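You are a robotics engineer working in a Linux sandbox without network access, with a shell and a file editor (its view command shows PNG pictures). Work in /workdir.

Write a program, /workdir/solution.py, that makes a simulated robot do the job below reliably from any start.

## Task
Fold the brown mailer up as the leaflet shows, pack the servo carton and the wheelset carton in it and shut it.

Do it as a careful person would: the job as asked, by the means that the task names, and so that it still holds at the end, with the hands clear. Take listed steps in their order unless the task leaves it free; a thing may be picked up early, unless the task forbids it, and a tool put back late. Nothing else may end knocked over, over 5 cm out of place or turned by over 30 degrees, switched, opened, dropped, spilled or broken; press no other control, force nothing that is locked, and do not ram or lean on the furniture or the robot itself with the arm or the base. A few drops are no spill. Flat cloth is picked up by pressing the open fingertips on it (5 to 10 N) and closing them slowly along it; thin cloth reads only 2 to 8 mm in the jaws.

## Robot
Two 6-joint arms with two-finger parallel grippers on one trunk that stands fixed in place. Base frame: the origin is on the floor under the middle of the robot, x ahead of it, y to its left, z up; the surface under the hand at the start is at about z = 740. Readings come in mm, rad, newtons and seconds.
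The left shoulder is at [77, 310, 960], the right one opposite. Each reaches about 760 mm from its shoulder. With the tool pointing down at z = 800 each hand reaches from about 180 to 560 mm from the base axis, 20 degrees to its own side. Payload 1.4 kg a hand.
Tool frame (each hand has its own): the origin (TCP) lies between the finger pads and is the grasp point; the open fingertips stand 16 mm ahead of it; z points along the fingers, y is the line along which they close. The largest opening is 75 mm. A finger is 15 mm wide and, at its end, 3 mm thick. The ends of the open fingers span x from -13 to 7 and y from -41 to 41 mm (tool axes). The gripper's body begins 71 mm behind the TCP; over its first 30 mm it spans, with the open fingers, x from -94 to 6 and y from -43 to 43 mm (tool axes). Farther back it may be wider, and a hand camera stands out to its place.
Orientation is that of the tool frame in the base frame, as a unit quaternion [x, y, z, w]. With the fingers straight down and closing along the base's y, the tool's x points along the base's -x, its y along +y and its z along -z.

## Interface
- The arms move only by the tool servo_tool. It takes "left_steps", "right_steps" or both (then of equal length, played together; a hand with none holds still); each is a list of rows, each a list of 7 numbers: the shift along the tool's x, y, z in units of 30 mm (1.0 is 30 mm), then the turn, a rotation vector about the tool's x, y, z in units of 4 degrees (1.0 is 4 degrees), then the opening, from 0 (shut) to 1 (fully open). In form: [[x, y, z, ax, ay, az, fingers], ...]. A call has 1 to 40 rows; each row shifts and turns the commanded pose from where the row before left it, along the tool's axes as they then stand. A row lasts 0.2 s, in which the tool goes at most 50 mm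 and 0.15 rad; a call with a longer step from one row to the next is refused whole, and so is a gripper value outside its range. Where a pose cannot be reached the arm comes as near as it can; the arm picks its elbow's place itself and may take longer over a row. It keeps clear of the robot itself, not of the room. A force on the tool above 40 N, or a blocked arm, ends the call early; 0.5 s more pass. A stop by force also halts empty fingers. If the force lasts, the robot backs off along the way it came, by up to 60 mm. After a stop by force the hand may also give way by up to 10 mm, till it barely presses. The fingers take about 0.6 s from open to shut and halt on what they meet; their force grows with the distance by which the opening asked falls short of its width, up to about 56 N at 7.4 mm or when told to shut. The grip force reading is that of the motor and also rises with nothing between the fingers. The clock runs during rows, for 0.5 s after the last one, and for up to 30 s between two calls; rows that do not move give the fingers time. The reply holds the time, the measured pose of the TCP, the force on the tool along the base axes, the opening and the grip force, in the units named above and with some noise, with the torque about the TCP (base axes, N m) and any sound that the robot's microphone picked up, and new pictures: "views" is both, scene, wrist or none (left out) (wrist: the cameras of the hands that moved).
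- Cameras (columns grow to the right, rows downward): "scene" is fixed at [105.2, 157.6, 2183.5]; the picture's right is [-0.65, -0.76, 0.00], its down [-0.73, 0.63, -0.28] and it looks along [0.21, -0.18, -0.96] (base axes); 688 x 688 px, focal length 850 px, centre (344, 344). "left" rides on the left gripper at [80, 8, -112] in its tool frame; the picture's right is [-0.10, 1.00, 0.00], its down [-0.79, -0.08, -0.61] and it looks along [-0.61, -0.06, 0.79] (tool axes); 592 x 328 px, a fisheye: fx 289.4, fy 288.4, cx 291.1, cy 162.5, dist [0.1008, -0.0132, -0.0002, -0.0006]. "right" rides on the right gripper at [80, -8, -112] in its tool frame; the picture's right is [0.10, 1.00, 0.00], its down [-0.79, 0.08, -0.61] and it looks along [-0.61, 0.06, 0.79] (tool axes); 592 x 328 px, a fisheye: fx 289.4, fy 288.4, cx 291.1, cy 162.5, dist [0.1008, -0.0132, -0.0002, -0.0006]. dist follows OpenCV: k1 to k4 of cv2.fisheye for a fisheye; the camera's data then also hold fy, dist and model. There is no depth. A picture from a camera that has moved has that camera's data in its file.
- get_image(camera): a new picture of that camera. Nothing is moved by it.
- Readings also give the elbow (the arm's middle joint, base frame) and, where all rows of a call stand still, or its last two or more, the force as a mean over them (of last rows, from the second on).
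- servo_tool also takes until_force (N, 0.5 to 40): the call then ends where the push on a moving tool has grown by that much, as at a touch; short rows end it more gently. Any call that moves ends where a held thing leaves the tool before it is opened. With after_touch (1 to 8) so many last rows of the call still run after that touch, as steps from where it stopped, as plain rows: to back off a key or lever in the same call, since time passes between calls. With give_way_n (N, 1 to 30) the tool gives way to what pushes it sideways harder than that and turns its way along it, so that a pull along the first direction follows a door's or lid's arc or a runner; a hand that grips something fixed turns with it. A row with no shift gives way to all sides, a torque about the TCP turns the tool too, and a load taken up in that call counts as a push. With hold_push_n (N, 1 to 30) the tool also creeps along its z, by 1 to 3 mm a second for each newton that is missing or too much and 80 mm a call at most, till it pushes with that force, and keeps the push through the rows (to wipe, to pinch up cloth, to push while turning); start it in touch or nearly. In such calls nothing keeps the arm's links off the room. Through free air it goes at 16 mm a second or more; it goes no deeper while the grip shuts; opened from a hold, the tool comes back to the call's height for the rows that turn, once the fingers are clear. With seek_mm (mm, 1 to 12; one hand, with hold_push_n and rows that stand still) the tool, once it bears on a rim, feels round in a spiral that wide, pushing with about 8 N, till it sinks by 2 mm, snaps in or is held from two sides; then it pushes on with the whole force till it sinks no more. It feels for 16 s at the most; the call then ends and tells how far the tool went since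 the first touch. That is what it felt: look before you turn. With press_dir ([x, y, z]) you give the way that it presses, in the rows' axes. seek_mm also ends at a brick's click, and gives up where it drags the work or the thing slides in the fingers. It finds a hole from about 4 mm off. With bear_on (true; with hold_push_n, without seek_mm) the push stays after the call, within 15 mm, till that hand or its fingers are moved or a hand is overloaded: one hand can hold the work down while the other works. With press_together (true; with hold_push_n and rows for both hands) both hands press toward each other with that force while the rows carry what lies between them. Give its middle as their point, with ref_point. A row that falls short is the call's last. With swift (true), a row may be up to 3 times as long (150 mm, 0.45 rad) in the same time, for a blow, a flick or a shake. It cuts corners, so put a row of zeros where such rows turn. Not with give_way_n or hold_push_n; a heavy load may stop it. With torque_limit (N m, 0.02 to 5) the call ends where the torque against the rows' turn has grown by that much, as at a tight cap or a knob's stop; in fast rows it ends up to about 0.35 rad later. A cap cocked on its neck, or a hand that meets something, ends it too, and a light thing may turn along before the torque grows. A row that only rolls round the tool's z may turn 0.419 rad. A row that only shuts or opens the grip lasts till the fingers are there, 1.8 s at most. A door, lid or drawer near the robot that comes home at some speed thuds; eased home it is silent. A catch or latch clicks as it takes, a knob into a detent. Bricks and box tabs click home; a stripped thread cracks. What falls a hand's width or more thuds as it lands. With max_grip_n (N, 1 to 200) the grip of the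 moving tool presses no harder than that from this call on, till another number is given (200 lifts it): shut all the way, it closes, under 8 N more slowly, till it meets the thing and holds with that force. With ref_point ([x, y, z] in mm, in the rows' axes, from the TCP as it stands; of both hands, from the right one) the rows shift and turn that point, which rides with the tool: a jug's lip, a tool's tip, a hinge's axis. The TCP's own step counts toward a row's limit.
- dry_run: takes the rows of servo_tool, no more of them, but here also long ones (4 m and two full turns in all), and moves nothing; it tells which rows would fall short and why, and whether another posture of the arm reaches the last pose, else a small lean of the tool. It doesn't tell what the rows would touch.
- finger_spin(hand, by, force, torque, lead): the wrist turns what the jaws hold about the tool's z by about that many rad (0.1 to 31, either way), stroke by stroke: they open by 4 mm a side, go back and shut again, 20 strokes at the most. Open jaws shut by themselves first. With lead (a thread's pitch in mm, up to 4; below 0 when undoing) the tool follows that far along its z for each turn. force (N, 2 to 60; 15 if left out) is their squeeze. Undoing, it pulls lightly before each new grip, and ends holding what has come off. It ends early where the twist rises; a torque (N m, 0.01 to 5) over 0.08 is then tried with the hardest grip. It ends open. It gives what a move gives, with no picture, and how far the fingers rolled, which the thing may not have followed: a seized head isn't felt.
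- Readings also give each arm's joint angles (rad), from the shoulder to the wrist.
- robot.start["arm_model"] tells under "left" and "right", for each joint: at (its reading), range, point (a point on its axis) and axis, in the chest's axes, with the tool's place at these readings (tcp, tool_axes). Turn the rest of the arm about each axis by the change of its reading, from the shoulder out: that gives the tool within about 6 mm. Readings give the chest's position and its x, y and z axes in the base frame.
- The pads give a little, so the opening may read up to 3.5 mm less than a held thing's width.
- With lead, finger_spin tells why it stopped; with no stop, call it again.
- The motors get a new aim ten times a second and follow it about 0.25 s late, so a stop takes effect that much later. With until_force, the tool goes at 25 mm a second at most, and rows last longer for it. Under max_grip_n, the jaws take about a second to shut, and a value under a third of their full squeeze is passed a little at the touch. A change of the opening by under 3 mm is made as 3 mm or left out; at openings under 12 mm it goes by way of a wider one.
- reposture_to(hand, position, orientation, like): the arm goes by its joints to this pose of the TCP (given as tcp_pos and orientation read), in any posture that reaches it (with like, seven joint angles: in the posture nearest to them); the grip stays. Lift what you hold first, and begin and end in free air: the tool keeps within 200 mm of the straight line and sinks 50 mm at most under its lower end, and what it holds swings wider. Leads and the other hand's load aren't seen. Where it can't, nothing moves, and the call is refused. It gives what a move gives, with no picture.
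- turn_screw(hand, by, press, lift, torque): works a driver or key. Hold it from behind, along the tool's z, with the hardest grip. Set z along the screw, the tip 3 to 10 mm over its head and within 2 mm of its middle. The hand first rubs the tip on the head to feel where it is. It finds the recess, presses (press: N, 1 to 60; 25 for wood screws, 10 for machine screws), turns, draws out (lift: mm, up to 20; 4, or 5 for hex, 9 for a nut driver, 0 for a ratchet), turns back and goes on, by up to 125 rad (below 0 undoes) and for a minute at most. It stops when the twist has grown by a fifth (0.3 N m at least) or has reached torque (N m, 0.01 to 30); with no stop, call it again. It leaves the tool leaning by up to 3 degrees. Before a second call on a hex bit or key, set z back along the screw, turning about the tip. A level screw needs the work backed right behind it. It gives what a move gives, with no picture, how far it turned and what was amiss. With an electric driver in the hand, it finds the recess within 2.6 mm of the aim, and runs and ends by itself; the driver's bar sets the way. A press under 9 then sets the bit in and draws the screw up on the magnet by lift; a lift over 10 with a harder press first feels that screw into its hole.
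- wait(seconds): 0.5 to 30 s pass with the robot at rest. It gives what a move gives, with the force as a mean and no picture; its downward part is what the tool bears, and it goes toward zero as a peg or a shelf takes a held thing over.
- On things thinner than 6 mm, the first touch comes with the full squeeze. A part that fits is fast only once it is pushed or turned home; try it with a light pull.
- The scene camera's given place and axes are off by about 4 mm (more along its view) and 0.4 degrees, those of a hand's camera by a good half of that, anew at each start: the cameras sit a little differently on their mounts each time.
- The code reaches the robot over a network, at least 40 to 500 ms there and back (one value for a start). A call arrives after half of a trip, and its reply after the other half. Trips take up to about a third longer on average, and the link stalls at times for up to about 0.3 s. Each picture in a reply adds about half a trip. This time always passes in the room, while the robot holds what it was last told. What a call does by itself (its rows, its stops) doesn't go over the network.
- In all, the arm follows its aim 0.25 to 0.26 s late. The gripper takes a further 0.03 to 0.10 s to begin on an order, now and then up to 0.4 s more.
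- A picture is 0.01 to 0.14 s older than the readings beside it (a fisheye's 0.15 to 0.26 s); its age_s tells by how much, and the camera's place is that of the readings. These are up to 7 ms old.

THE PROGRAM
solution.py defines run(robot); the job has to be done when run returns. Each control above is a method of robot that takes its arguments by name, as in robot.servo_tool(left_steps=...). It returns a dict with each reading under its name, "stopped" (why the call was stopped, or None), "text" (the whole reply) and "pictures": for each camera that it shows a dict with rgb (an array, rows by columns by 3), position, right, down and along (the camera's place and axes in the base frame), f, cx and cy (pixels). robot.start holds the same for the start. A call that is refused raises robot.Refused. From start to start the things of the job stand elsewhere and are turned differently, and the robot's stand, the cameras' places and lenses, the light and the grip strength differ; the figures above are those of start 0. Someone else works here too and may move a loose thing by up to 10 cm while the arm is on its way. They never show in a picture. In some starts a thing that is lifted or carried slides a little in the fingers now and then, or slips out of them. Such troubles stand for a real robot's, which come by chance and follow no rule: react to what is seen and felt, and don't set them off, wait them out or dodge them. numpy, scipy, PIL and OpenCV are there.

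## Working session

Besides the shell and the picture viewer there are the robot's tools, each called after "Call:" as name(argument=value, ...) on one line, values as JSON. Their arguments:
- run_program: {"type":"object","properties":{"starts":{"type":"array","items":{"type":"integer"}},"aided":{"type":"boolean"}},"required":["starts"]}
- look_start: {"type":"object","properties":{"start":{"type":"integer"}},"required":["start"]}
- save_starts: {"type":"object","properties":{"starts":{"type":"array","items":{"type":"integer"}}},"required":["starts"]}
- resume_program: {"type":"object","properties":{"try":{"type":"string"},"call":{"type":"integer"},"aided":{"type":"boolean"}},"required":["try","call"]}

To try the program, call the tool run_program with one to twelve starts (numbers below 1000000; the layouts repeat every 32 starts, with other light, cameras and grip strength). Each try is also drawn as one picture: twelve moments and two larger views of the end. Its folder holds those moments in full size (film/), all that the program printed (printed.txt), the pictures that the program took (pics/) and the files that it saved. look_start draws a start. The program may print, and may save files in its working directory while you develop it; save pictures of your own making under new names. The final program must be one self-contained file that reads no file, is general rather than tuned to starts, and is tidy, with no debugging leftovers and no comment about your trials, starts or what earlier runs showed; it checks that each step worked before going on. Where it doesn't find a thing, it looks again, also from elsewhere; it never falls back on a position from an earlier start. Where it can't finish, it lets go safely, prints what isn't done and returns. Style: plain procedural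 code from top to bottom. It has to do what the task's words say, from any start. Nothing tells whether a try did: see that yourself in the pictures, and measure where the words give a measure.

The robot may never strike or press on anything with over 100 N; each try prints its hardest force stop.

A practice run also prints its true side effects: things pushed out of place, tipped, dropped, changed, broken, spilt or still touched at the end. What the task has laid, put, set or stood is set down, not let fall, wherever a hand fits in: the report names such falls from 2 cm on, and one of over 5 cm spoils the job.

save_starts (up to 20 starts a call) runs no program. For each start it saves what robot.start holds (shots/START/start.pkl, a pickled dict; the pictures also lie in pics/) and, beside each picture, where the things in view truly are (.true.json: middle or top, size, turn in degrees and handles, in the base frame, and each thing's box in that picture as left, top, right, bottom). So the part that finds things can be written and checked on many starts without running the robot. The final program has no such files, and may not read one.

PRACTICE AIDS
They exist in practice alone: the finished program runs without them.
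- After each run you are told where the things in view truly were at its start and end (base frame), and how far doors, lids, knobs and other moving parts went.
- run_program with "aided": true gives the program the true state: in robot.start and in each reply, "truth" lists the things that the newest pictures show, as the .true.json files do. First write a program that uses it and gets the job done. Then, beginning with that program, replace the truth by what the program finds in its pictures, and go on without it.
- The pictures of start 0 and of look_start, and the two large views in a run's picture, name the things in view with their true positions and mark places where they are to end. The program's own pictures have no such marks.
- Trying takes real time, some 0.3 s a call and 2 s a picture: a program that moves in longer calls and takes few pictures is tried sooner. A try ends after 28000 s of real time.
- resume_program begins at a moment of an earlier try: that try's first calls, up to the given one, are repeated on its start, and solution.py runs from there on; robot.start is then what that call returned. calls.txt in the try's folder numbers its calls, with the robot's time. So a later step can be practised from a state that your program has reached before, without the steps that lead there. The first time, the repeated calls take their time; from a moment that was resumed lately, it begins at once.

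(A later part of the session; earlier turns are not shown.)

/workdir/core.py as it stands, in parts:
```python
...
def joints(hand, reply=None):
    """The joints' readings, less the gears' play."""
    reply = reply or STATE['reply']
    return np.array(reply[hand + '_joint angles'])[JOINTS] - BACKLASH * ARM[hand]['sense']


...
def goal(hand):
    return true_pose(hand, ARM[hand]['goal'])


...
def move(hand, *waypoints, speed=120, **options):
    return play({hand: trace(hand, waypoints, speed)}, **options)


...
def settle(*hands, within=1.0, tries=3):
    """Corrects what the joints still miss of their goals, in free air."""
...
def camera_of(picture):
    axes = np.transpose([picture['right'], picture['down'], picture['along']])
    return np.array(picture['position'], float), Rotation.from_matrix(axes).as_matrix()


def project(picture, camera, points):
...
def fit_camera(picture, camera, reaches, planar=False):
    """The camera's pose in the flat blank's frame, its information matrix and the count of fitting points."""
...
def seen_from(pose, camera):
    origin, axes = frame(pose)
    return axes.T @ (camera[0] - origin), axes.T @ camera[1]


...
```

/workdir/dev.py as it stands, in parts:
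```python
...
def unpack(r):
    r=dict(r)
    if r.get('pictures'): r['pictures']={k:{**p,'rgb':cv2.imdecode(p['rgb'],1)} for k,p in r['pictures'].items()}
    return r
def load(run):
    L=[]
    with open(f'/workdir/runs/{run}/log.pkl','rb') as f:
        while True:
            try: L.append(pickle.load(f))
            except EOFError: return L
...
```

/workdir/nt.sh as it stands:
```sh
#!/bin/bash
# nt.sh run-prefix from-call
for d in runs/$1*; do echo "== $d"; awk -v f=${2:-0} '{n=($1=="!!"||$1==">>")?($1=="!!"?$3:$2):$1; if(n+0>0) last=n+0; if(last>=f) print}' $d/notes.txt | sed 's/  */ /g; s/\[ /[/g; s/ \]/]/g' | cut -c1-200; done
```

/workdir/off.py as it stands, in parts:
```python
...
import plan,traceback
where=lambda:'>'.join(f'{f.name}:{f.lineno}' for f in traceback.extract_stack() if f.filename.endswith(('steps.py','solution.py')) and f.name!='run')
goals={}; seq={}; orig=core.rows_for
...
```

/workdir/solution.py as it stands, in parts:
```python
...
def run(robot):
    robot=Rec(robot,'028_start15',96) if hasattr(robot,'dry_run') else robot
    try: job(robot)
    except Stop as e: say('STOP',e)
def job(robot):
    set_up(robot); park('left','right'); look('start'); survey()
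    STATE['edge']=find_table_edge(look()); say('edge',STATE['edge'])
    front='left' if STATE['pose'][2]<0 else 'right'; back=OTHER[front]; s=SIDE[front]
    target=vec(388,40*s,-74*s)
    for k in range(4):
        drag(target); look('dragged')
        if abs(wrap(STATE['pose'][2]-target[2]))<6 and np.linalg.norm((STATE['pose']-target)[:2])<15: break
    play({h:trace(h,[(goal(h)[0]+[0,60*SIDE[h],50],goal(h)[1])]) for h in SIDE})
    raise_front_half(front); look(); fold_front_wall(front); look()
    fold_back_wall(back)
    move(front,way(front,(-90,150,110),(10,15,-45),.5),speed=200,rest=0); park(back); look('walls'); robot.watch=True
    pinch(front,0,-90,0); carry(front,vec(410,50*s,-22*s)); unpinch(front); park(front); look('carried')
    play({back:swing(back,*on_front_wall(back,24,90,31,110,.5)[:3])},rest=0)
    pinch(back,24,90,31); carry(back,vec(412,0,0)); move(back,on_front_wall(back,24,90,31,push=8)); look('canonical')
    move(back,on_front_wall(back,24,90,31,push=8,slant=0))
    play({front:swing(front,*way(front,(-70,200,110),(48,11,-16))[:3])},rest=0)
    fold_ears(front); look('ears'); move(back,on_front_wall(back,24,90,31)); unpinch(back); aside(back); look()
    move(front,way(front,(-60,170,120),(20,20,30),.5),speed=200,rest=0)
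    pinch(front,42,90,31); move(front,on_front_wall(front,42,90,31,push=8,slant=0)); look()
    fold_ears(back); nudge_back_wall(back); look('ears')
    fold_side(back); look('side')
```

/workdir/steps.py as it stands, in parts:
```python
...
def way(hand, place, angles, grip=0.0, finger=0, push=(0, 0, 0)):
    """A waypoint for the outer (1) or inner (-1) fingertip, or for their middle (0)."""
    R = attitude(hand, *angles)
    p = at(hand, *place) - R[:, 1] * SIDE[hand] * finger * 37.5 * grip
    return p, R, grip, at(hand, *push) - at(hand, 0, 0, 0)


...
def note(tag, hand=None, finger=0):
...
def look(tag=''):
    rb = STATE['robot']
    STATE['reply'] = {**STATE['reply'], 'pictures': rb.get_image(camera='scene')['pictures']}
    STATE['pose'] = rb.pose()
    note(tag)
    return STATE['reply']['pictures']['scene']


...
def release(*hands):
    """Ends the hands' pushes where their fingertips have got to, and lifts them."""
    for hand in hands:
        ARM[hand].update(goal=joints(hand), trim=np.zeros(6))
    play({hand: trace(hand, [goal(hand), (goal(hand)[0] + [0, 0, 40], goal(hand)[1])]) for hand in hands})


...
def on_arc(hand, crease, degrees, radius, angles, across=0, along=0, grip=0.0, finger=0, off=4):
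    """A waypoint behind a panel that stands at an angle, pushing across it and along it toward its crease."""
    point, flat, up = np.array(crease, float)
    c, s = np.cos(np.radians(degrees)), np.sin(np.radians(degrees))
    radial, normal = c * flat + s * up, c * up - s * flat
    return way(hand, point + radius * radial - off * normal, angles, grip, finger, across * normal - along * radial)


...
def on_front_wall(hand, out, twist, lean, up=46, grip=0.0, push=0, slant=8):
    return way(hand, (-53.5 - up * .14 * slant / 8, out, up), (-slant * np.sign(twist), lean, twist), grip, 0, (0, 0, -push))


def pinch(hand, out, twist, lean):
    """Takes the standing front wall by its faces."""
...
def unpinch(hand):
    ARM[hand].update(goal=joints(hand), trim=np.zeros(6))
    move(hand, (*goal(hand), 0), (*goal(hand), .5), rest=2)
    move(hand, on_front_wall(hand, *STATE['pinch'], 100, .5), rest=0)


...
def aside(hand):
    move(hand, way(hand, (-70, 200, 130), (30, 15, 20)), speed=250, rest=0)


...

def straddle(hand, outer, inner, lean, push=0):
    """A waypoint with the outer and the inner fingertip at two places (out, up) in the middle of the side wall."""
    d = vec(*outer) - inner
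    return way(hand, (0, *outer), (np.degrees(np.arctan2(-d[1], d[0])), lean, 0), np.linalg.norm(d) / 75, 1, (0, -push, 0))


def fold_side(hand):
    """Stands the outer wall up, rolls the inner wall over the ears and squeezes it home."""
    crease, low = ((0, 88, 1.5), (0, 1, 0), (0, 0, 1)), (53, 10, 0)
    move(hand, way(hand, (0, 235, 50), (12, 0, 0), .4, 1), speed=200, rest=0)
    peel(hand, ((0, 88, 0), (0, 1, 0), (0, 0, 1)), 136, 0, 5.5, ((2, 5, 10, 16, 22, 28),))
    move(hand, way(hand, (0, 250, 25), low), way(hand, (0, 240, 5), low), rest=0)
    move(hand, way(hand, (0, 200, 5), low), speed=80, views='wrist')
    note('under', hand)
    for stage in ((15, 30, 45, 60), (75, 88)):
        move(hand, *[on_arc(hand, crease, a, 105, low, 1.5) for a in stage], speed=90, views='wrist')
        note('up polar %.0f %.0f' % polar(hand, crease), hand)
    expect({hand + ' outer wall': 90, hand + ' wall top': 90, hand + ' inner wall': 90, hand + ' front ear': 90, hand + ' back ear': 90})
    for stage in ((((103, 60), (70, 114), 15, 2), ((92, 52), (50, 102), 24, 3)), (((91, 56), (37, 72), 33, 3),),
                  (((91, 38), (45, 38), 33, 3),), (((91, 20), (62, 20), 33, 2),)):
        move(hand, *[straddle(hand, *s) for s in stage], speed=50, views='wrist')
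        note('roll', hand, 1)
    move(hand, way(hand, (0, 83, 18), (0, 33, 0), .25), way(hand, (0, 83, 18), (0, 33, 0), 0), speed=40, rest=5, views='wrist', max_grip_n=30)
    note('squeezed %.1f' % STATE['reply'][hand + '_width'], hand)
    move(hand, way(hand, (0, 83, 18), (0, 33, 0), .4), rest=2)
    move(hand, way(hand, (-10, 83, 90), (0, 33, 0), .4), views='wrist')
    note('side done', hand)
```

```bash
cd /workdir && cp solution.py sol030.py && python3 - <<'E'
s=open('steps.py').read()
b=s.index('def straddle')
s=s[:b]+'''def on_back_ear(hand, wall, out, grip=0.0, back=0, push=0):
    c, s = np.cos(np.radians(wall)), np.sin(np.radians(wall))
    r, l = 3 + back * .8, 30 + back * .3
    return way(hand, (54 + r * c - l * s, out, 1.5 + r * s + l * c), (0, wall - 47, 0), grip, 0, (0, 0, -push))


def hold_back_ear(hand):
    move(hand, on_back_ear(hand, 78, 89, .5, 90), speed=160, rest=0)
    move(hand, on_back_ear(hand, 78, 89, .45), rest=0)
    settle(hand)
    move(hand, on_back_ear(hand, 78, 88), rest=5, views='wrist', max_grip_n=30)
    note('ear pinched %.1f' % STATE['reply'][hand + '_width'], hand)
    move(hand, on_back_ear(hand, 89, 84), on_back_ear(hand, 89, 84, push=10), speed=50, views='wrist')
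    note('ear held', hand)


'''+s[b:]
open('steps.py','w').write(s)
s=open('sol030.py').read()
s=s.replace("'028_start15',96","'030_start15',134")
s=s.replace("    fold_side(back)","    move(front,on_front_wall(front,42,90,31)); unpinch(front); look(); hold_back_ear(front); look()\n    fold_side(back)")
open('solution.py','w').write(s)
E
python3 off.py 395,34,-73 | cut -c1-210 | awk '$1>=103'
```

```text
114 HIT job:29>hold_back_ear:305 l.fin:LBE0@0/1
115 HIT job:29>hold_back_ear:307 l.fin:LBE0@1/8 l.body:LFE1@2/8 l.fin:LFE0@2/8
129 HIT job:30>fold_side:331 r.fin:ROW1@4/5
130 HIT job:30>fold_side:331 r.fin:ROW2@0/2
131 HIT job:30>fold_side:333 r.fin:ROW1@0/3 r.fin:RFE1@2/3 r.fin:RWT0@2/3 r.fin:RIW0@2/3
t 269.59999999999997
```

```bash
cd /workdir && sed -i 's/r, l = 3 + back \* .8, 30 + back \* .3/r, l = 14 + back * .8, 32 + back * .3/; s/on_back_ear(hand, 89, 84, push=10)/on_back_ear(hand, 89, 84, push=4)/' steps.py && python3 off.py 395,34,-73 | cut -c1-210 | awk '$1>=103'
```

```text
114 HIT job:29>hold_back_ear:305 l.fin:LBE1@0/1
115 HIT job:29>hold_back_ear:307 l.fin:LBE0@1/5 l.fin:LFE1@2/5
129 GAP job:30>fold_side:331 14.0 l4/l5 row 4/5
129 HIT job:30>fold_side:331 r.fin:ROW1@4/5
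130 HIT job:30>fold_side:331 r.fin:ROW2@0/2
131 HIT job:30>fold_side:333 r.fin:ROW1@0/3 r.fin:RFE1@2/3 r.fin:RWT0@2/3 r.fin:RIW0@2/3
t 268.99999999999994
```

Call:
resume_program(try="030_start15", call=134, aided=true)

```text
start 15: the program ran to its end; ended at 347 s after 30 calls; force stops 0; side effects: swap box left back ear is still touched; picture: runs/031_start15/film.png
truly, at the start (base frame, mm): brown mailer middle [466.0, -48.0, 741.0], turned -102.0 degrees; servo carton middle [497.0, 254.0, 750.0], turned 159.0 degrees; brown mailer inside top [470.0, -49.0, 743.0], turned -102.0 degrees; wheelset carton middle [537.0, -374.0, 749.0], turned 172.0 degrees; brown mailer left front ear middle [407.0, 76.0, 741.0], turned to -0.0 degrees (shut 90.0, open 0.0); brown mailer front wall middle [382.0, -30.0, 741.0], turned to 0.0 degrees (shut 90.0, open 0.0); brown mailer left outer wall middle [492.0, 70.0, 741.0], turned to -0.0 degrees (shut 90.0, open 0.0); brown mailer left wall top middle [500.0, 105.0, 741.0], turned to 0.0 degrees (shut 90.0, open 0.0); brown mailer left inner wall middle [508.0, 139.0, 741.0], turned to 0.0 degrees (shut 90.0, open 0.0); brown mailer right front ear middle [360.0, -136.0, 741.0], turned to -0.0 degrees (shut 90.0, open 0.0); brown mailer left back ear middle [573.0, 40.0, 741.0], turned to 0.0 degrees (shut 90.0, open 0.0); brown mailer back wall middle [551.0, -67.0, 741.0], turned to -0.0 degrees (shut 90.0, open 0.0); brown mailer right outer wall middle [440.0, -167.0, 741.0], turned to -0.0 degrees (shut 90.0, open 0.0); brown mailer right inner wall middle [425.0, -236.0, 741.0], turned to 0.0 degrees (shut 90.0, open 0.0); brown mailer right wall top middle [433.0, -202.0, 741.0],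 turned to 0.0 degrees (shut 90.0, open 0.0); brown mailer right back ear middle [526.0, -173.0, 741.0], turned to 0.0 degrees (shut 90.0, open 0.0)
truly, at the end (base frame, mm): brown mailer middle [423.0, -3.0, 744.0], turned -89.0 degrees; servo carton middle [444.0, 307.0, 750.0], turned 126.0 degrees; brown mailer inside top [427.0, -3.0, 746.0], turned -89.0 degrees; wheelset carton middle [537.0, -374.0, 749.0], turned 172.0 degrees; brown mailer left back ear middle [453.0, 83.0, 779.0], turned to 87.9 degrees (shut 90.0, open 0.0); brown mailer right inner wall middle [422.0, -103.0, 816.0], turned to 57.6 degrees (shut 90.0, open 0.0); brown mailer left outer wall middle [421.0, 118.0, 744.0], turned to 0.5 degrees (shut 90.0, open 0.0); brown mailer left front ear middle [384.0, 87.0, 777.0], turned to 76.2 degrees (shut 90.0, open 0.0); brown mailer right wall top middle [423.0, -132.0, 798.0], turned to 44.2 degrees (shut 90.0, open 0.0); brown mailer right front ear middle [388.0, -92.0, 777.0], turned to 82.0 degrees (shut 90.0, open 0.0); brown mailer right lid wing middle [479.0, -103.0, 864.0], turned to 1.1 degrees (shut 90.0, open 0.0); brown mailer left wall top middle [420.0, 154.0, 745.0], turned to -0.1 degrees (shut 90.0, open 0.0); brown mailer right outer wall middle [424.0, -112.0, 769.0], turned to 51.0 degrees (shut 90.0, open 0.0); brown mailer right back ear middle [457.0, -91.0, 779.0], turned to 81.9 degrees (shut 90.0, open 0.0); brown mailer back wall middle [479.0, -2.0, 779.0], turned to 84.4 degrees (shut 90.0, open 0.0); brown mailer left lid wing middle [476.0, 99.0, 864.0], turned to 0.0 degrees (shut 90.0, open 0.0)
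truly, parts that move: brown mailer left front ear turns from 90 (shut) to 0 (open) degrees: -0 at the start, -0.9 to 145.1 on the way, 76.2 at the end; brown mailer front wall turns from 90 (shut) to 0 (open) degrees: 0 at the start, 0 to 91.3 on the way, 82.1 at the end; brown mailer left outer wall turns from 90 (shut) to 0 (open) degrees: -0 at the start, -0 to 0.8 on the way, 0.5 at the end; brown mailer left wall top turns from 90 (shut) to 0 (open) degrees: 0 at the start, -0.1 to 0 on the way, -0.1 at the end; brown mailer left inner wall turns from 90 (shut) to 0 (open) degrees: 0 at the start, 0 to 0.1 on the way, 0.1 at the end; brown mailer right front ear turns from 90 (shut) to 0 (open) degrees: -0 at the start, -0.9 to 148.8 on the way, 82 at the end; brown mailer left back ear turns from 90 (shut) to 0 (open) degrees: 0 at the start, -0.9 to 138.3 on the way, 87.9 at the end; brown mailer back wall turns from 90 (shut) to 0 (open) degrees: -0 at the start, -0 to 92.6 on the way, 84.4 at the end
```

```bash
cd /workdir && ./nt.sh 031 134
```

```text
== runs/031_start15
134 294 ears [416. -4. -1.] 
135 ~ FW=82
138 301 [419. -4. -1.] 
141 ~ BW=78
144 ~ LBE=89
144 311 ear pinched 2.2 l [25.2 87.4 22.7] f [-0.9 0.2 1.9] [422. -4. 0.] 
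145 ~ LBE=88 BW=85
145 313 ear held l [20.1 87. 22.7] f [1. -0.8 -4.1] [422. -5. 0.] 
146 313 [422. -5. 0.] 
150 320 edge r [-3.9 222.2 -1.4] f [0.7 -5.5 -5.1] [422. -5. 0.] 
151 ~ LFE=78 LBE=87 ROW=2 RIW=25 RWT=35
151 322 peel 28 polar 33 117 r [1.9 186.5 62.3] f [0.2 -2. -2.7] [425. -4. 2.] 
152 ~ ROW=0 RIW=8 RWT=13
152 324 off r [-0.5 252.9 31.1] f [-0.2 -0.8 -1.1] [425. -4. 2.] 
154 328 under r [-3.8 200.1 3.5] f [-0. 0.1 0.5] [425. -4. 2.] 
155 ~ ROW=45 RIW=15 RWT=24 RBE=80
155 331 up polar 59 107 r [-2.4 142.8 93.3] f [0.6 -1.8 -0.4] [425. -4. 2.] 
156 ~ RFE=86 ROW=72 RBE=86
156 332 up polar 87 107 r [-1.3 93.5 108.5] f [0.7 -1.5 -0.7] [425. -4. 2.] 
157 ~ RFE=90 ROW=90 RIW=20 RWT=30 RBE=91
157 335 roll r [-6.1 88.9 56.2] f [2.6 -5.4 -2.8] [425. -4. 2.] 
158 ~ LFE=77 RFE=92 RIW=24 RWT=66 RBE=92
158 337 roll r [-0.9 86.8 57.8] f [0.8 -2.5 -0.9] [426. -3. 3.] 
159 ~ RFE=93 LBE=86 RIW=46 RWT=79
159 340 roll r [5. 84.9 47.3] f [1.5 -3.1 -4.] [427. -2. 3.] 
160 ~ RIW=77 RWT=80 RBE=90
!! stopped 160 stopped in row 3 (right hand): the held thing left the tool; the commanded 
160 342 roll r [8.8 86.7 30.7] f [0. -0. 0.] [427. -2. 3.] 
161 ~ LFE=75 RFE=90 RIW=111 RWT=69
161 344 squeezed 9.2 r [9.5 80.8 27.6] f [1. -0.8 -4.] [426. -1. 4.] 
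162 ~ ROW=89 RIW=97
163 ~ RFE=82 LBE=88 ROW=51 RIW=58 RWT=44 RBE=82
163 347 side done r [-8.1 81.1 91.] f [-0.6 0.4 1.3] [423. -3. 1.] 
164 347 side [423. -3. 1.] 
```

```bash
cd /workdir && python3 -c "
import dev
L=dev.load('031_start15')
print(L[160][2]['stopped']); print([k for k in L[161][2]]); print(L[161][2]['text'][:900])
for n in (158,159,160,161,162): print(n,L[n][2]['right_width'],L[n][2]['right_grip_force'])
"; python3 sheet.py 031_start15 157 163 sr 4 159,160,161,162
```

```text
stopped in row 3 (right hand): the held thing left the tool; the commanded pose is now the measured one
['stopped', 'text', 't', 'left_tcp_pos', 'left_orientation', 'left_contact_force', 'left_mean force', 'left_torque', 'left_width', 'left_grip_force', 'left_joint angles', 'left_elbow', 'right_tcp_pos', 'right_orientation', 'right_contact_force', 'right_mean force', 'right_torque', 'right_width', 'right_grip_force', 'right_joint angles', 'right_elbow', "right joints allow a turn about the tool's z of", 'chest position', 'chest axes', 'truth', 'pictures']
t: 344.2
left_tcp_pos: [432.1, 83.0, 779.8]
left_orientation: [0.019, 0.929, 0.008, 0.368]
left_contact_force: [1.0, 1.0, 0.9]
left_mean force: [1.02, 1.17, 1.39]
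left_torque: [-0.25, 0.58, -0.04]
left_width: 2.3
left_grip_force: 29.6
left_joint angles: [0.646, 0.553, 0.0, 2.138, -0.192, 1.997, 0.461]
left_elbow: [187.0, 205.1, 1185.0]
right_tcp_pos: [425.7, -83.7, 783.1]
right_orientation: [-0.025, 0.953, -0.005, 0.302]
right_contact_force: [0.5, 0.1, 8.1]
right_mean force: [-0.9, 0.02, 8.88]
right_torque: [-0.16, 0.04, 0.22]
right_width: 9.2
right_grip_force: 25.3
right_joint angles: [0.618, 0.552, 0.0, 2.035, 0.031, 1.906, 0.475]
right_elbow: [189.1, -207.9, 1185.2]
right joints allow a turn about the tool's z of: [1.571, -0.524]
chest position: [-0.1, -0.0, 960.1]
chest axes: [[1.0, 0.0, 0.0002], [0.0, 1.0, 0.0], [-0.0002, 0.0, 1.0]]
158 58.0 1.1
159 45.2 1.8
160 27.9 1.5
161 9.2 25.3
162 30.3 0.2
```

View /workdir/v/a.png

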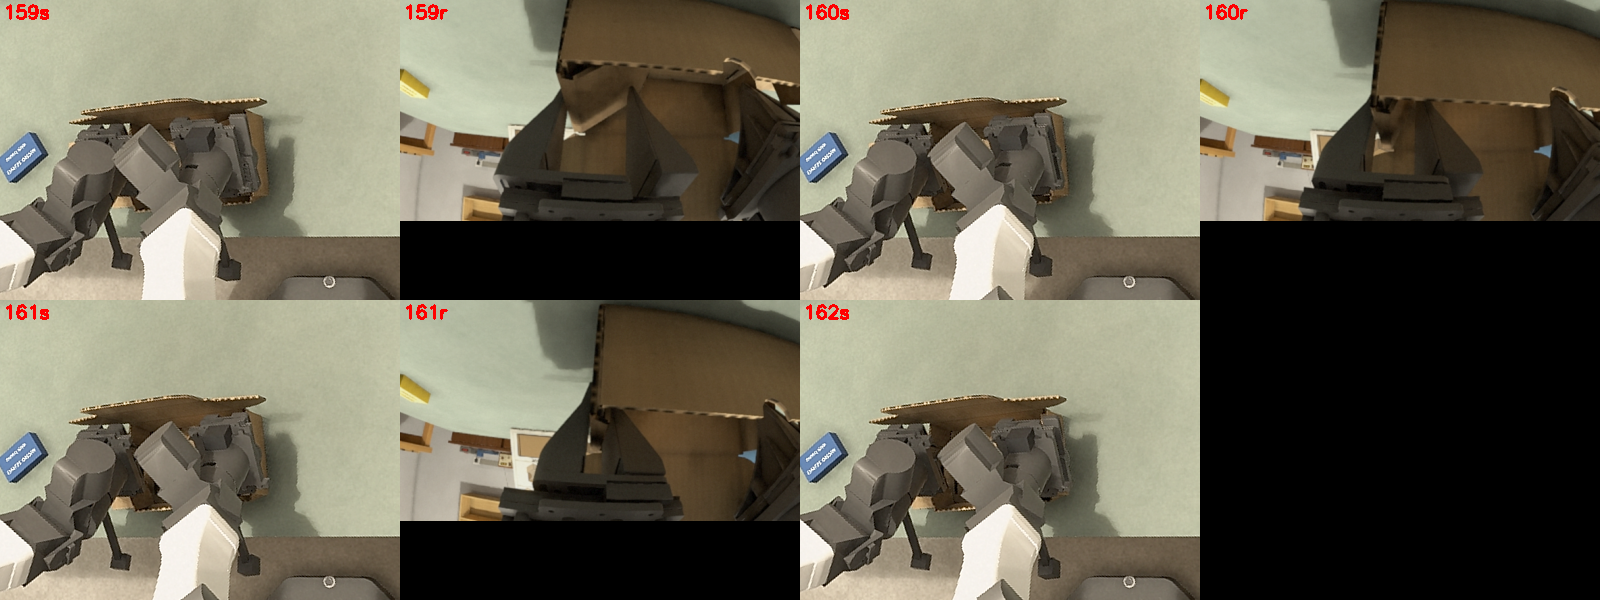

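```bash
cd /workdir && python3 - <<'E'
s=open('steps.py').read()
a=s.index("    move(hand, way(hand, (0, 83, 18), (0, 33, 0), .25)"); b=s.index("    move(hand, way(hand, (0, 83, 18), (0, 33, 0), .4), rest=2)")
s=s[:a]+'''    move(hand, way(hand, (0, 83, 30), (0, 33, 0), .25), way(hand, (0, 83, 30), (0, 33, 0), 0), speed=40, rest=8, views='wrist', max_grip_n=7)
    note('squeezed %.1f' % STATE['reply'][hand + '_width'], hand)
    for f in (5, 10, 15, 20):
        move(hand, way(hand, (0, 83, 18), (0, 33, 0), 0, 0, (0, 0, -f)), speed=40, rest=3, views='wrist')
        note('slid %.1f %.1f' % (STATE['reply'][hand + '_width'], STATE['reply'][hand + '_grip_force']), hand)
'''+s[b:]
open('steps.py','w').write(s)
s=open('solution.py').read()
s=s.replace("'030_start15',134","'031_start15',160")
open('solution.py','w').write(s)
E
```

```text
(no output)
```

Call:
resume_program(try="031_start15", call=160, aided=true)

```text
start 15: the program ran to its end; ended at 363 s after 8 calls; force stops 0; side effects: swap box left back ear is still touched; swap box left front ear is still touched; picture: runs/032_start15/film.png
truly, at the start (base frame, mm): brown mailer middle [466.0, -48.0, 741.0], turned -102.0 degrees; servo carton middle [497.0, 254.0, 750.0], turned 159.0 degrees; brown mailer inside top [470.0, -49.0, 743.0], turned -102.0 degrees; wheelset carton middle [537.0, -374.0, 749.0], turned 172.0 degrees; brown mailer left front ear middle [407.0, 76.0, 741.0], turned to -0.0 degrees (shut 90.0, open 0.0); brown mailer front wall middle [382.0, -30.0, 741.0], turned to 0.0 degrees (shut 90.0, open 0.0); brown mailer left outer wall middle [492.0, 70.0, 741.0], turned to -0.0 degrees (shut 90.0, open 0.0); brown mailer left wall top middle [500.0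, 105.0, 741.0], turned to 0.0 degrees (shut 90.0, open 0.0); brown mailer left inner wall middle [508.0, 139.0, 741.0], turned to 0.0 degrees (shut 90.0, open 0.0); brown mailer right front ear middle [360.0, -136.0, 741.0], turned to -0.0 degrees (shut 90.0, open 0.0); brown mailer left back ear middle [573.0, 40.0, 741.0], turned to 0.0 degrees (shut 90.0, open 0.0); brown mailer back wall middle [551.0, -67.0, 741.0], turned to -0.0 degrees (shut 90.0, open 0.0); brown mailer right outer wall middle [440.0, -167.0, 741.0], turned to -0.0 degrees (shut 90.0, open 0.0); brown mailer right inner wall middle [425.0, -236.0, 741.0], turned to 0.0 degrees (shut 90.0, open 0.0); brown mailer right wall top middle [433.0, -202.0, 741.0], turned to 0.0 degrees (shut 90.0, open 0.0); brown mailer right back ear middle [526.0, -173.0, 741.0], turned to 0.0 degrees (shut 90.0, open 0.0)
truly, at the end (base frame, mm): brown mailer middle [421.0, -4.0, 742.0], turned -87.0 degrees; servo carton middle [444.0, 307.0, 750.0], turned 126.0 degrees; brown mailer inside top [425.0, -4.0, 744.0], turned -87.0 degrees; wheelset carton middle [537.0, -374.0, 749.0], turned 172.0 degrees; brown mailer left back ear middle [450.0, 84.0, 776.0], turned to 85.7 degrees (shut 90.0, open 0.0); brown mailer right wall top middle [424.0, -89.0, 808.0], turned to 70.4 degrees (shut 90.0, open 0.0); brown mailer left outer wall middle [415.0, 117.0, 743.0], turned to 0.7 degrees (shut 90.0, open 0.0); brown mailer left front ear middle [380.0, 85.0, 776.0], turned to 75.1 degrees (shut 90.0, open 0.0); brown mailer right front ear middle [390.0, -91.0, 776.0], turned to 89.5 degrees (shut 90.0, open 0.0); brown mailer right inner wall middle [424.0, -86.0, 777.0], turned to 108.7 degrees (shut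 90.0, open 0.0); brown mailer right outer wall middle [425.0, -93.0, 775.0], turned to 89.8 degrees (shut 90.0, open 0.0); brown mailer left wall top middle [413.0, 153.0, 743.0], turned to -0.1 degrees (shut 90.0, open 0.0); brown mailer right lid wing middle [485.0, -102.0, 860.0], turned to 1.1 degrees (shut 90.0, open 0.0); brown mailer right back ear middle [458.0, -88.0, 776.0], turned to 89.5 degrees (shut 90.0, open 0.0); brown mailer back wall middle [478.0, -1.0, 775.0], turned to 84.0 degrees (shut 90.0, open 0.0); brown mailer left lid wing middle [476.0, 99.0, 860.0], turned to 0.0 degrees (shut 90.0, open 0.0)
truly, parts that move: brown mailer left front ear turns from 90 (shut) to 0 (open) degrees: -0 at the start, -0 to 80.1 on the way, 75.1 at the end; brown mailer front wall turns from 90 (shut) to 0 (open) degrees: 0 at the start, 0 to 90.1 on the way, 82.2 at the end; brown mailer left outer wall turns from 90 (shut) to 0 (open) degrees: -0 at the start, -0 to 0.8 on the way, 0.7 at the end; brown mailer left wall top turns from 90 (shut) to 0 (open) degrees: 0 at the start, -0.1 to 0 on the way, -0.1 at the end; brown mailer left inner wall turns from 90 (shut) to 0 (open) degrees: 0 at the start, 0 to 0.1 on the way, 0.1 at the end; brown mailer right front ear turns from 90 (shut) to 0 (open) degrees: -0 at the start, -0 to 92.9 on the way, 89.5 at the end; brown mailer left back ear turns from 90 (shut) to 0 (open) degrees: 0 at the start, 0 to 89.4 on the way, 85.7 at the end; brown mailer back wall turns from 90 (shut) to 0 (open) degrees: -0 at the start, -0 to 84.7 on the way, 84 at the end
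```

```bash
cd /workdir && ./nt.sh 032 160
```

```text
== runs/032_start15
160 ~ RIW=77 RWT=80 RBE=90
!! stopped 160 stopped in row 3 (right hand): the held thing left the tool; the commanded 
160 342 roll r [8.8 86.7 30.7] f [0. -0. 0.] [427. -2. 3.] 
161 ~ RFE=90 RIW=94 RWT=76
161 350 squeezed 16.1 r [4. 80.1 31.3] f [-0.9 0.4 1.] [425. -3. 2.] 
162 ~ RFE=91 RIW=96 RWT=75
162 352 slid 16.4 7.8 r [3.7 79.5 25.9] f [0.3 0.1 -5.8] [424. -3. 3.] 
163 354 slid 16.6 8.6 r [2.8 78.4 23.] f [-0.3 0.5 -9.8] [423. -2. 3.] 
164 ~ LFE=74 RFE=90 RIW=110 RWT=70
164 357 slid 9.5 39.4 r [-8.2 84.2 3.2] f [-4.1 1.8 -4.5] [420. -4. 3.] 
165 359 slid 9.9 4.2 r [-11. 84.7 1.2] f [-4.1 1.9 -9.7] [420. -4. 3.] 
167 ~ RIW=109
167 363 side done r [-10.8 80.9 89.3] f [0.3 0.3 -0.5] [421. -4. 3.] 
168 363 side [421. -4. 3.] 
```

```bash
cd /workdir && python3 -c "
import dev
L=dev.load('032_start15')
for n in range(161,168):
    r=L[n][2]; print(n,[k for k in r if not k.startswith(('left_','right_','chest'))], [l[:80] for l in r['text'].split('\n') if not l.startswith(('left_','right_','chest','truth'))], r['right_width'], r['right_grip_force'])
"; cat runs/032_start15/printed.txt | tail -5; ls runs/032_start15/film
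```

```text
161 ['stopped', 'text', 't', "right joints allow a turn about the tool's z of", 'truth', 'pictures'] ['t: 350.4', "right joints allow a turn about the tool's z of: [1.571, -0.524]"] 16.1 6.3
162 ['stopped', 'text', 't', "right joints allow a turn about the tool's z of", 'truth', 'pictures'] ['t: 352.4', "right joints allow a turn about the tool's z of: [1.571, -2.618]"] 16.4 7.8
163 ['stopped', 'text', 't', "right joints allow a turn about the tool's z of", 'truth', 'pictures'] ['t: 354.5', "right joints allow a turn about the tool's z of: [1.571, -2.618]"] 16.6 8.6
164 ['stopped', 'text', 't', "right joints allow a turn about the tool's z of", 'truth', 'pictures'] ['t: 357.3', "right joints allow a turn about the tool's z of: [1.571, -2.618]"] 9.5 39.4
165 ['stopped', 'text', 't', "right joints allow a turn about the tool's z of", 'truth', 'pictures'] ['t: 359.3', "right joints allow a turn about the tool's z of: [1.571, -2.618]"] 9.9 4.2
166 ['stopped', 'text', 't', "right joints allow a turn about the tool's z of", 'truth', 'pictures'] ['t: 361.4', "right joints allow a turn about the tool's z of: [1.571, -0.524]"] 29.6 0.0
167 ['stopped', 'text', 't', "right joints allow a turn about the tool's z of", 'truth', 'pictures'] ['t: 363.0', "right joints allow a turn about the tool's z of: [1.571, -1.222]"] 29.8 0.1
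00_294s.png
01_310s.png
02_327s.png
03_342s.png
04_350s.png
05_352s.png
06_357s.png
07_359s.png
08_361s.png
09_363s.png
10_363s.png
11_363s.png
```

View /workdir/runs/032_start15/film.png

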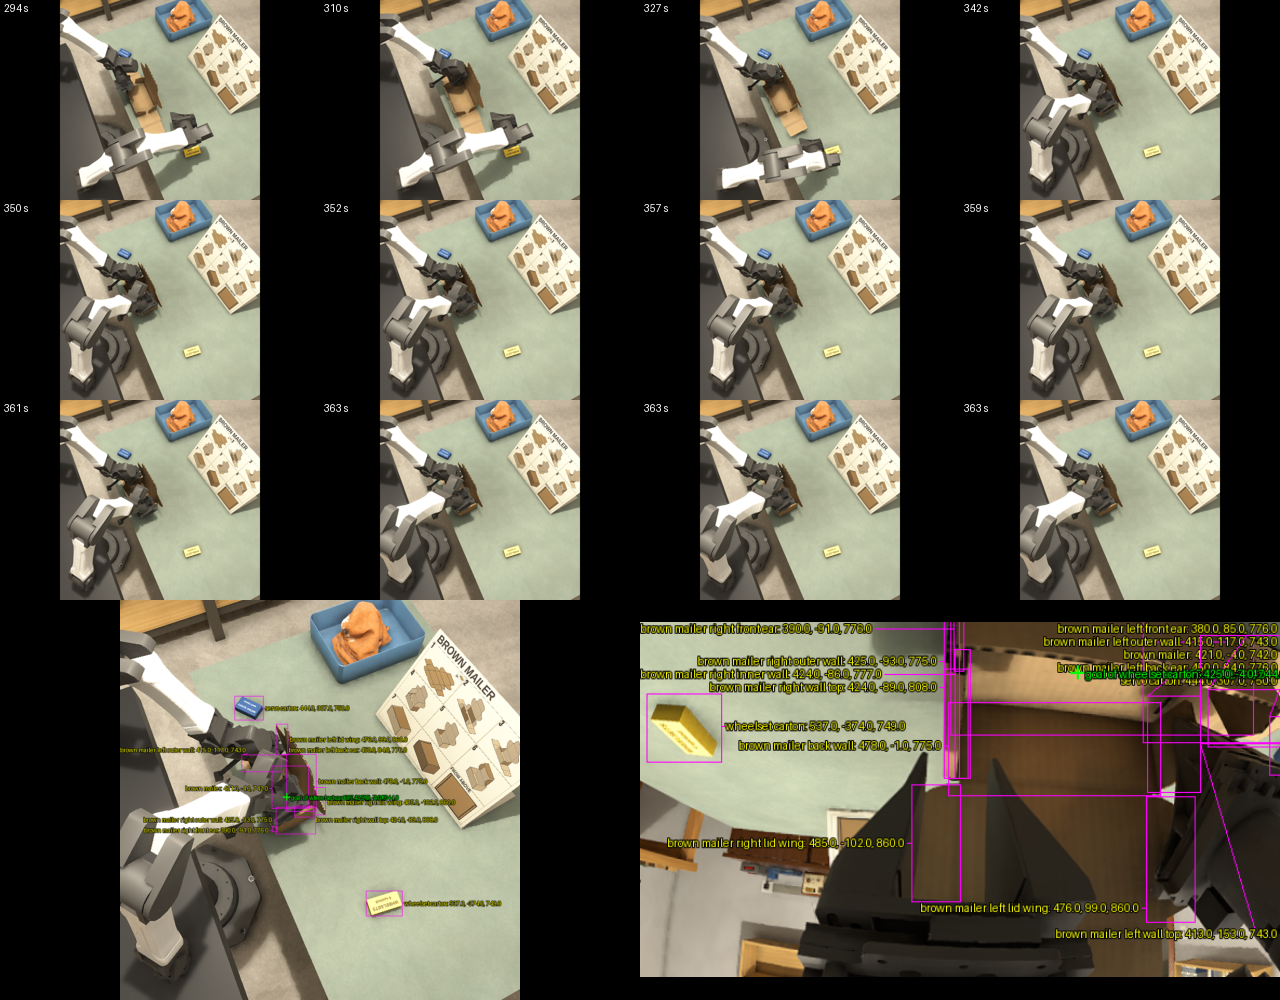

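```bash
cd /workdir && cat > t3.py <<'E'
import dev
from core import *
T=[]
for run in ('028_start15','028_start2'):
  L=dev.load(run); m=[x for x in L[2][2]['truth'] if x['name']=='brown mailer'][0]; pose=[*m['centre'][:2],m['yaw']+90]
  row=[]
  for n in range(3,15):
    for k,p in dev.unpack(L[n][2]).get('pictures',{}).items():
        if k=='scene': continue
        cam,_,c=fit_camera(p,seen_from(pose,camera_of(p)),(40,30,25,15,8,4,3,3))
        if c<150: continue
        for s in (1,-1):
            d=np.linalg.norm(cam[0]-[0,80*s,0])
            U,V=np.mgrid[60:-60:-.25,62:100:.25]
            uv=project(p,cam,np.dstack([U,V*s,U*0+3])).astype('f4')
            im=cv2.remap(p['rgb'],uv[...,0],uv[...,1],cv2.INTER_CUBIC)[...,::-1].copy()
            for v in (76,80,84,88): cv2.line(im,(int((v-62)*4),230),(int((v-62)*4),250),(0,0,255),1)
            if im.min()>0 and im.mean()>90: row.append((d,im))
  row.sort(key=lambda x:x[0]); T+=[x[1] for x in row[:5]]; print([round(x[0]) for x in row[:5]])
cv2.imwrite('v/a.png',np.hstack(T))
E
python3 t3.py
```

```text
[]
[]Traceback (most recent call last):
  File "/workdir/t3.py", line 20, in <module>
    cv2.imwrite('v/a.png',np.hstack(T))
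                          ~~~~~~~~~^^^
    return _nx.concatenate(arrs, 1, dtype=dtype, casting=casting)
           ~~~~~~~~~~~~~~~^^^^^^^^^^^^^^^^^^^^^^^^^^^^^^^^^^^^^^^
ValueError: need at least one array to concatenate
```

View /workdir/v/a.png

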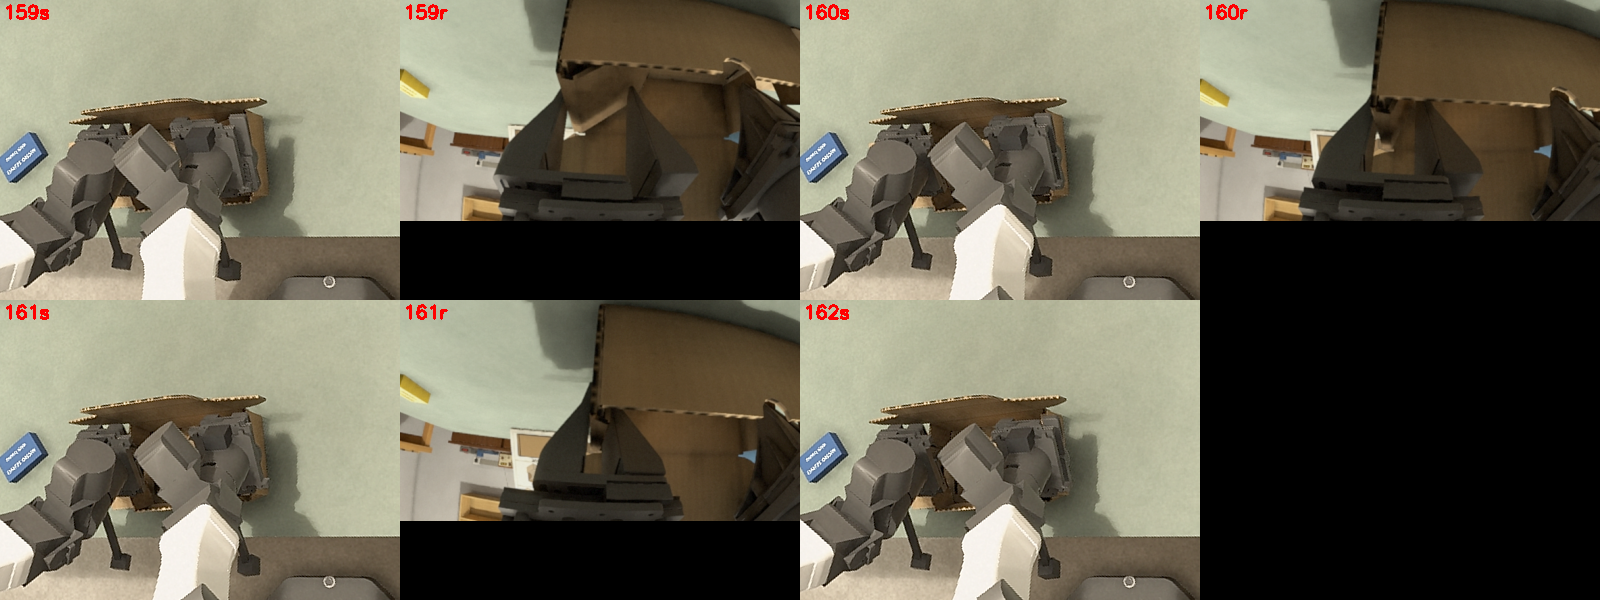

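```bash
cd /workdir && sed -i 's/if im.min()>0 and im.mean()>90: row/if (im.sum(2)>60).mean()>.9: row/' t3.py && python3 t3.py
```

```text
[199, 239, 249, 258, 270]
[218, 243, 288]
```

View /workdir/v/a.png

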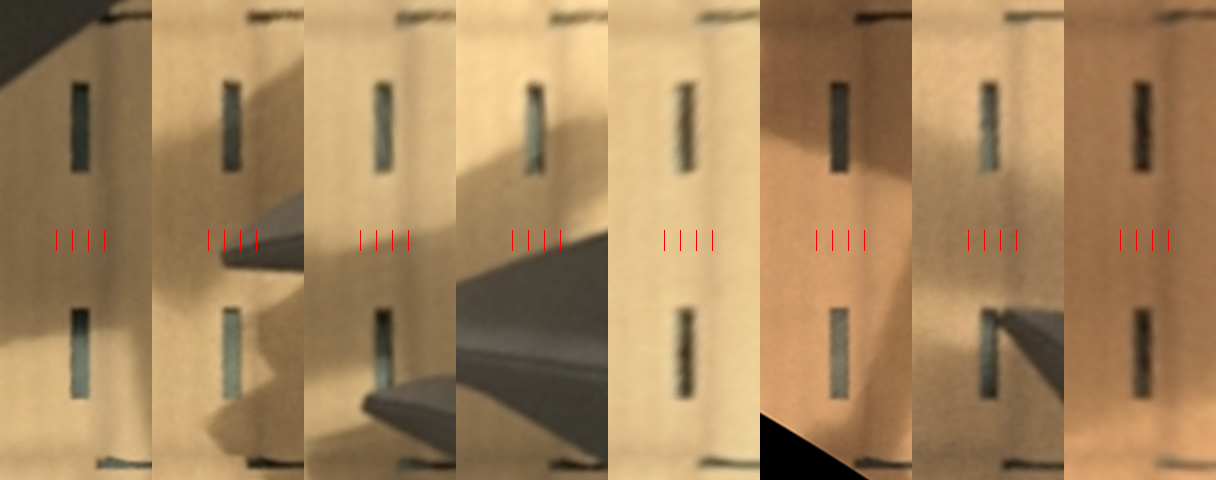

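```bash
cd /workdir && cp solution.py sol032.py && python3 - <<'E'
s=open('solution.py').read()
s=s.replace("'031_start15',160","'032_start15',168")
s+='''    unp=goal(front); ARM[front].update(goal=joints(front),trim=np.zeros(6)); move(front,(*goal(front),0),(*goal(front),.5),rest=2)
    move(front,on_back_ear(front,84,89,.5,100),rest=0); aside(front); look('alone')
    A=(0,15,80)
    move(back,way(back,(-10,85,110),(0,25,20),0),way(back,(-5,85,90),A,0),rest=0); settle(back)
    for f in (4,10,16,22,28):
        move(back,way(back,(-5,85,69),A,0,0,(0,0,-f)),speed=50,rest=4,views='wrist'); note('top %d'%f,back)
    for du in (-10,10,-10,0):
        move(back,way(back,(-5+du,85,69),A,0,0,(du/2,0,-22)),speed=50,rest=2,views='wrist'); note('rub',back)
    release(back); look('end')
'''
open('solution.py','w').write(s)
E
python3 off.py 395,34,-73 | cut -c1-210 | awk '$1>=136'
```

```text
136 HIT job:30>fold_side:338 r.fin:RFE0@0/5 r.fin:ROW0@0/5 r.fin:RWT0@0/5 r.fin:RIW1@0/5
139 HIT job:31 l.fin:LFE1@0/2 l.fin:LBE0@0/2
t 309.9999999999999
```

Call:
resume_program(try="032_start15", call=168, aided=true)

```text
start 15: the program ran to its end; ended at 400 s after 18 calls; force stops 0; side effects: none; picture: runs/033_start15/film.png
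truly, at the start (base frame, mm): brown mailer middle [466.0, -48.0, 741.0], turned -102.0 degrees; servo carton middle [497.0, 254.0, 750.0], turned 159.0 degrees; brown mailer inside top [470.0, -49.0, 743.0], turned -102.0 degrees; wheelset carton middle [537.0, -374.0, 749.0], turned 172.0 degrees; brown mailer left front ear middle [407.0, 76.0, 741.0], turned to -0.0 degrees (shut 90.0, open 0.0); brown mailer front wall middle [382.0, -30.0, 741.0], turned to 0.0 degrees (shut 90.0, open 0.0); brown mailer left outer wall middle [492.0, 70.0, 741.0], turned to -0.0 degrees (shut 90.0, open 0.0); brown mailer left wall top middle [500.0, 105.0, 741.0], turned to 0.0 degrees (shut 90.0, open 0.0); brown mailer left inner wall middle [508.0, 139.0, 741.0], turned to 0.0 degrees (shut 90.0, open 0.0); brown mailer right front ear middle [360.0, -136.0, 741.0], turned to -0.0 degrees (shut 90.0, open 0.0); brown mailer left back ear middle [573.0, 40.0, 741.0], turned to 0.0 degrees (shut 90.0, open 0.0); brown mailer back wall middle [551.0, -67.0, 741.0], turned to -0.0 degrees (shut 90.0, open 0.0); brown mailer right outer wall middle [440.0, -167.0, 741.0], turned to -0.0 degrees (shut 90.0, open 0.0); brown mailer right inner wall middle [425.0, -236.0, 741.0], turned to 0.0 degrees (shut 90.0, open 0.0); brown mailer right wall top middle [433.0, -202.0, 741.0], turned to 0.0 degrees (shut 90.0, open 0.0); brown mailer right back ear middle [526.0, -173.0, 741.0], turned to 0.0 degrees (shut 90.0, open 0.0)
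truly, at the end (base frame, mm): brown mailer middle [420.0, -4.0, 741.0], turned -87.0 degrees; servo carton middle [444.0, 307.0, 750.0], turned 126.0 degrees; brown mailer inside top [424.0, -4.0, 743.0], turned -87.0 degrees; wheelset carton middle [537.0, -374.0, 749.0], turned 172.0 degrees; brown mailer right wall top middle [424.0, -89.0, 807.0], turned to 79.2 degrees (shut 90.0, open 0.0); brown mailer right lid wing middle [488.0, -102.0, 859.0], turned to 1.1 degrees (shut 90.0, open 0.0); brown mailer right inner wall middle [424.0, -86.0, 776.0], turned to 100.1 degrees (shut 90.0, open 0.0); brown mailer right outer wall middle [425.0, -93.0, 774.0], turned to 89.6 degrees (shut 90.0, open 0.0); brown mailer right front ear middle [390.0, -91.0, 775.0], turned to 89.4 degrees (shut 90.0, open 0.0); brown mailer right back ear middle [458.0, -88.0, 775.0], turned to 89.4 degrees (shut 90.0, open 0.0); brown mailer lid middle [484.0, -1.0, 858.0], turned to 5.3 degrees (shut 90.0, open 0.0); brown mailer front wall middle [362.0, -7.0, 773.0], turned to 82.8 degrees (shut 90.0, open 0.0); brown mailer tuck flap middle [485.0, -1.0, 940.0], turned to 0.9 degrees (shut 90.0, open 0.0); brown mailer back wall middle [478.0, -2.0, 774.0], turned to 83.1 degrees (shut 90.0, open 0.0); brown mailer left inner wall middle [411.0, 188.0, 742.0], turned to 0.1 degrees (shut 90.0, open 0.0); brown mailer left front ear middle [381.0, 85.0, 775.0], turned to 74.4 degrees (shut 90.0, open 0.0)
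truly, parts that move: brown mailer left front ear turns from 90 (shut) to 0 (open) degrees: -0 at the start, -0 to 77.2 on the way, 74.4 at the end; brown mailer front wall turns from 90 (shut) to 0 (open) degrees: 0 at the start, 0 to 82.8 on the way, 82.8 at the end; brown mailer left outer wall turns from 90 (shut) to 0 (open) degrees: -0 at the start, -0 to 0.8 on the way, 0.5 at the end; brown mailer left wall top turns from 90 (shut) to 0 (open) degrees: 0 at the start, -0.1 to 0 on the way, -0.1 at the end; brown mailer left inner wall turns from 90 (shut) to 0 (open) degrees: 0 at the start, 0 to 0.1 on the way, 0.1 at the end; brown mailer right front ear turns from 90 (shut) to 0 (open) degrees: -0 at the start, -0 to 92.9 on the way, 89.4 at the end; brown mailer left back ear turns from 90 (shut) to 0 (open) degrees: 0 at the start, 0 to 86.8 on the way, 75.6 at the end; brown mailer back wall turns from 90 (shut) to 0 (open) degrees: -0 at the start, -0 to 84.6 on the way, 83.1 at the end
```

```bash
cd /workdir && ./nt.sh 033 168
```

```text
== runs/033_start15
168 363 side [421. -4. 3.] 
169 ~ LBE=76
172 374 alone [420. -4. 3.] 
176 ~ RIW=106 RWT=73
176 382 top 4 r [-11.6 87.7 66.7] f [0.9 -0.3 -3.8] [420. -4. 3.] 
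177 ~ RIW=104 RWT=75
177 384 top 10 r [-12.1 88. 65.6] f [0.5 0. -8.3] [420. -4. 3.] 
178 386 top 16 r [-12.7 87.3 65.2] f [0.3 0.3 -14.] [420. -4. 3.] 
179 ~ RIW=102 RWT=77
179 388 top 22 r [-14.1 88.1 63.9] f [0.1 0.4 -19.5] [420. -4. 3.] 
180 ~ BW=83
180 390 top 28 r [-17. 90. 58.9] f [-0.5 0.7 -23.6] [420. -4. 3.] 
181 ~ RIW=101 RWT=78
181 392 rub r [-19.2 89.2 62.4] f [-5.5 0.3 -18.7] [420. -4. 3.] 
182 394 rub r [-11. 89.3 63.9] f [5.7 0.2 -22.] [420. -4. 3.] 
183 396 rub r [-19.4 89.2 62.1] f [-5.4 0.2 -19.3] [420. -4. 3.] 
184 398 rub r [-13. 87.7 64.1] f [0.4 0.1 -22.4] [420. -4. 3.] 
186 400 end [420. -4. 3.] 
```

```bash
cd /workdir && grep -ihE "sound|click|thud|heard" runs/*/notes.txt runs/*/printed.txt runs/*/calls.txt | head -5; cp solution.py sol033.py && python3 - <<'E'
s=open('solution.py').read()
s=s.replace("'032_start15',168","'033_start15',186")
s+='''    A=(20,15,80); A=(0,35,70)
    move(back,way(back,(5,85,95),A,0),rest=0)
    move(back,way(back,(5,85,68),A,0,0,(0,0,-12)),speed=50,rest=4,views='wrist'); note('top',back)
    angles=(58,12,-3); inside, outside = (((54, out, 1.5), (1, 0, 0), (0, 0, 1)) for out in (100, 170))
    move(front,way(front,(0,200,110),angles,0),on_arc(front, outside, 60, 100, angles), on_arc(front, inside, 65, 100, angles), speed=160, rest=0)
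    for f in (1,2,3):
        move(front,on_arc(front, inside, 95, 100, angles, f), speed=60, views='wrist'); note('nudge',front)
    move(back,way(back,(5,85,68),A,0,0,(0,0,-22)),speed=50,rest=4,views='wrist'); note('top',back)
    move(front,on_arc(front, inside, 70, 100, angles),on_arc(front, outside, 70, 100, angles), speed=60, views='wrist'); note('off',front)
    move(front,way(front,(-60,170,120),(20,20,30),.5),speed=200,rest=0)
    pinch(front,60,90,40)
    for f in (0,4,8):
        w=on_front_wall(front,60,90,40,slant=-3); move(front,(*w[:3],(f,0,-3)),rest=3,views='wrist'); note('fw',front)
    unpinch(front); release(back); look('end')
'''
open('solution.py','w').write(s)
E
python3 off.py 395,34,-73 | cut -c1-210 | awk '$1>=153'
```

```text
158 HIT job:46 l.fin:LLW0@0/5
159 HIT job:46 l.fin:LLW0@0/1
160 HIT job:46 l.fin:LLW0@0/1
162 HIT job:48 l.fin:LLW0@0/10
166 HIT job:50>pinch:241 l.fin:LFE1@0/1
167 HIT job:52 l.fin:LFE0@0/2
168 HIT job:52 l.fin:LFE0@0/1
169 HIT job:52 l.fin:LFE0@0/1
170 HIT job:53>unpinch:250 l.fin:LFE1@0/3
t 346.9999999999999
```

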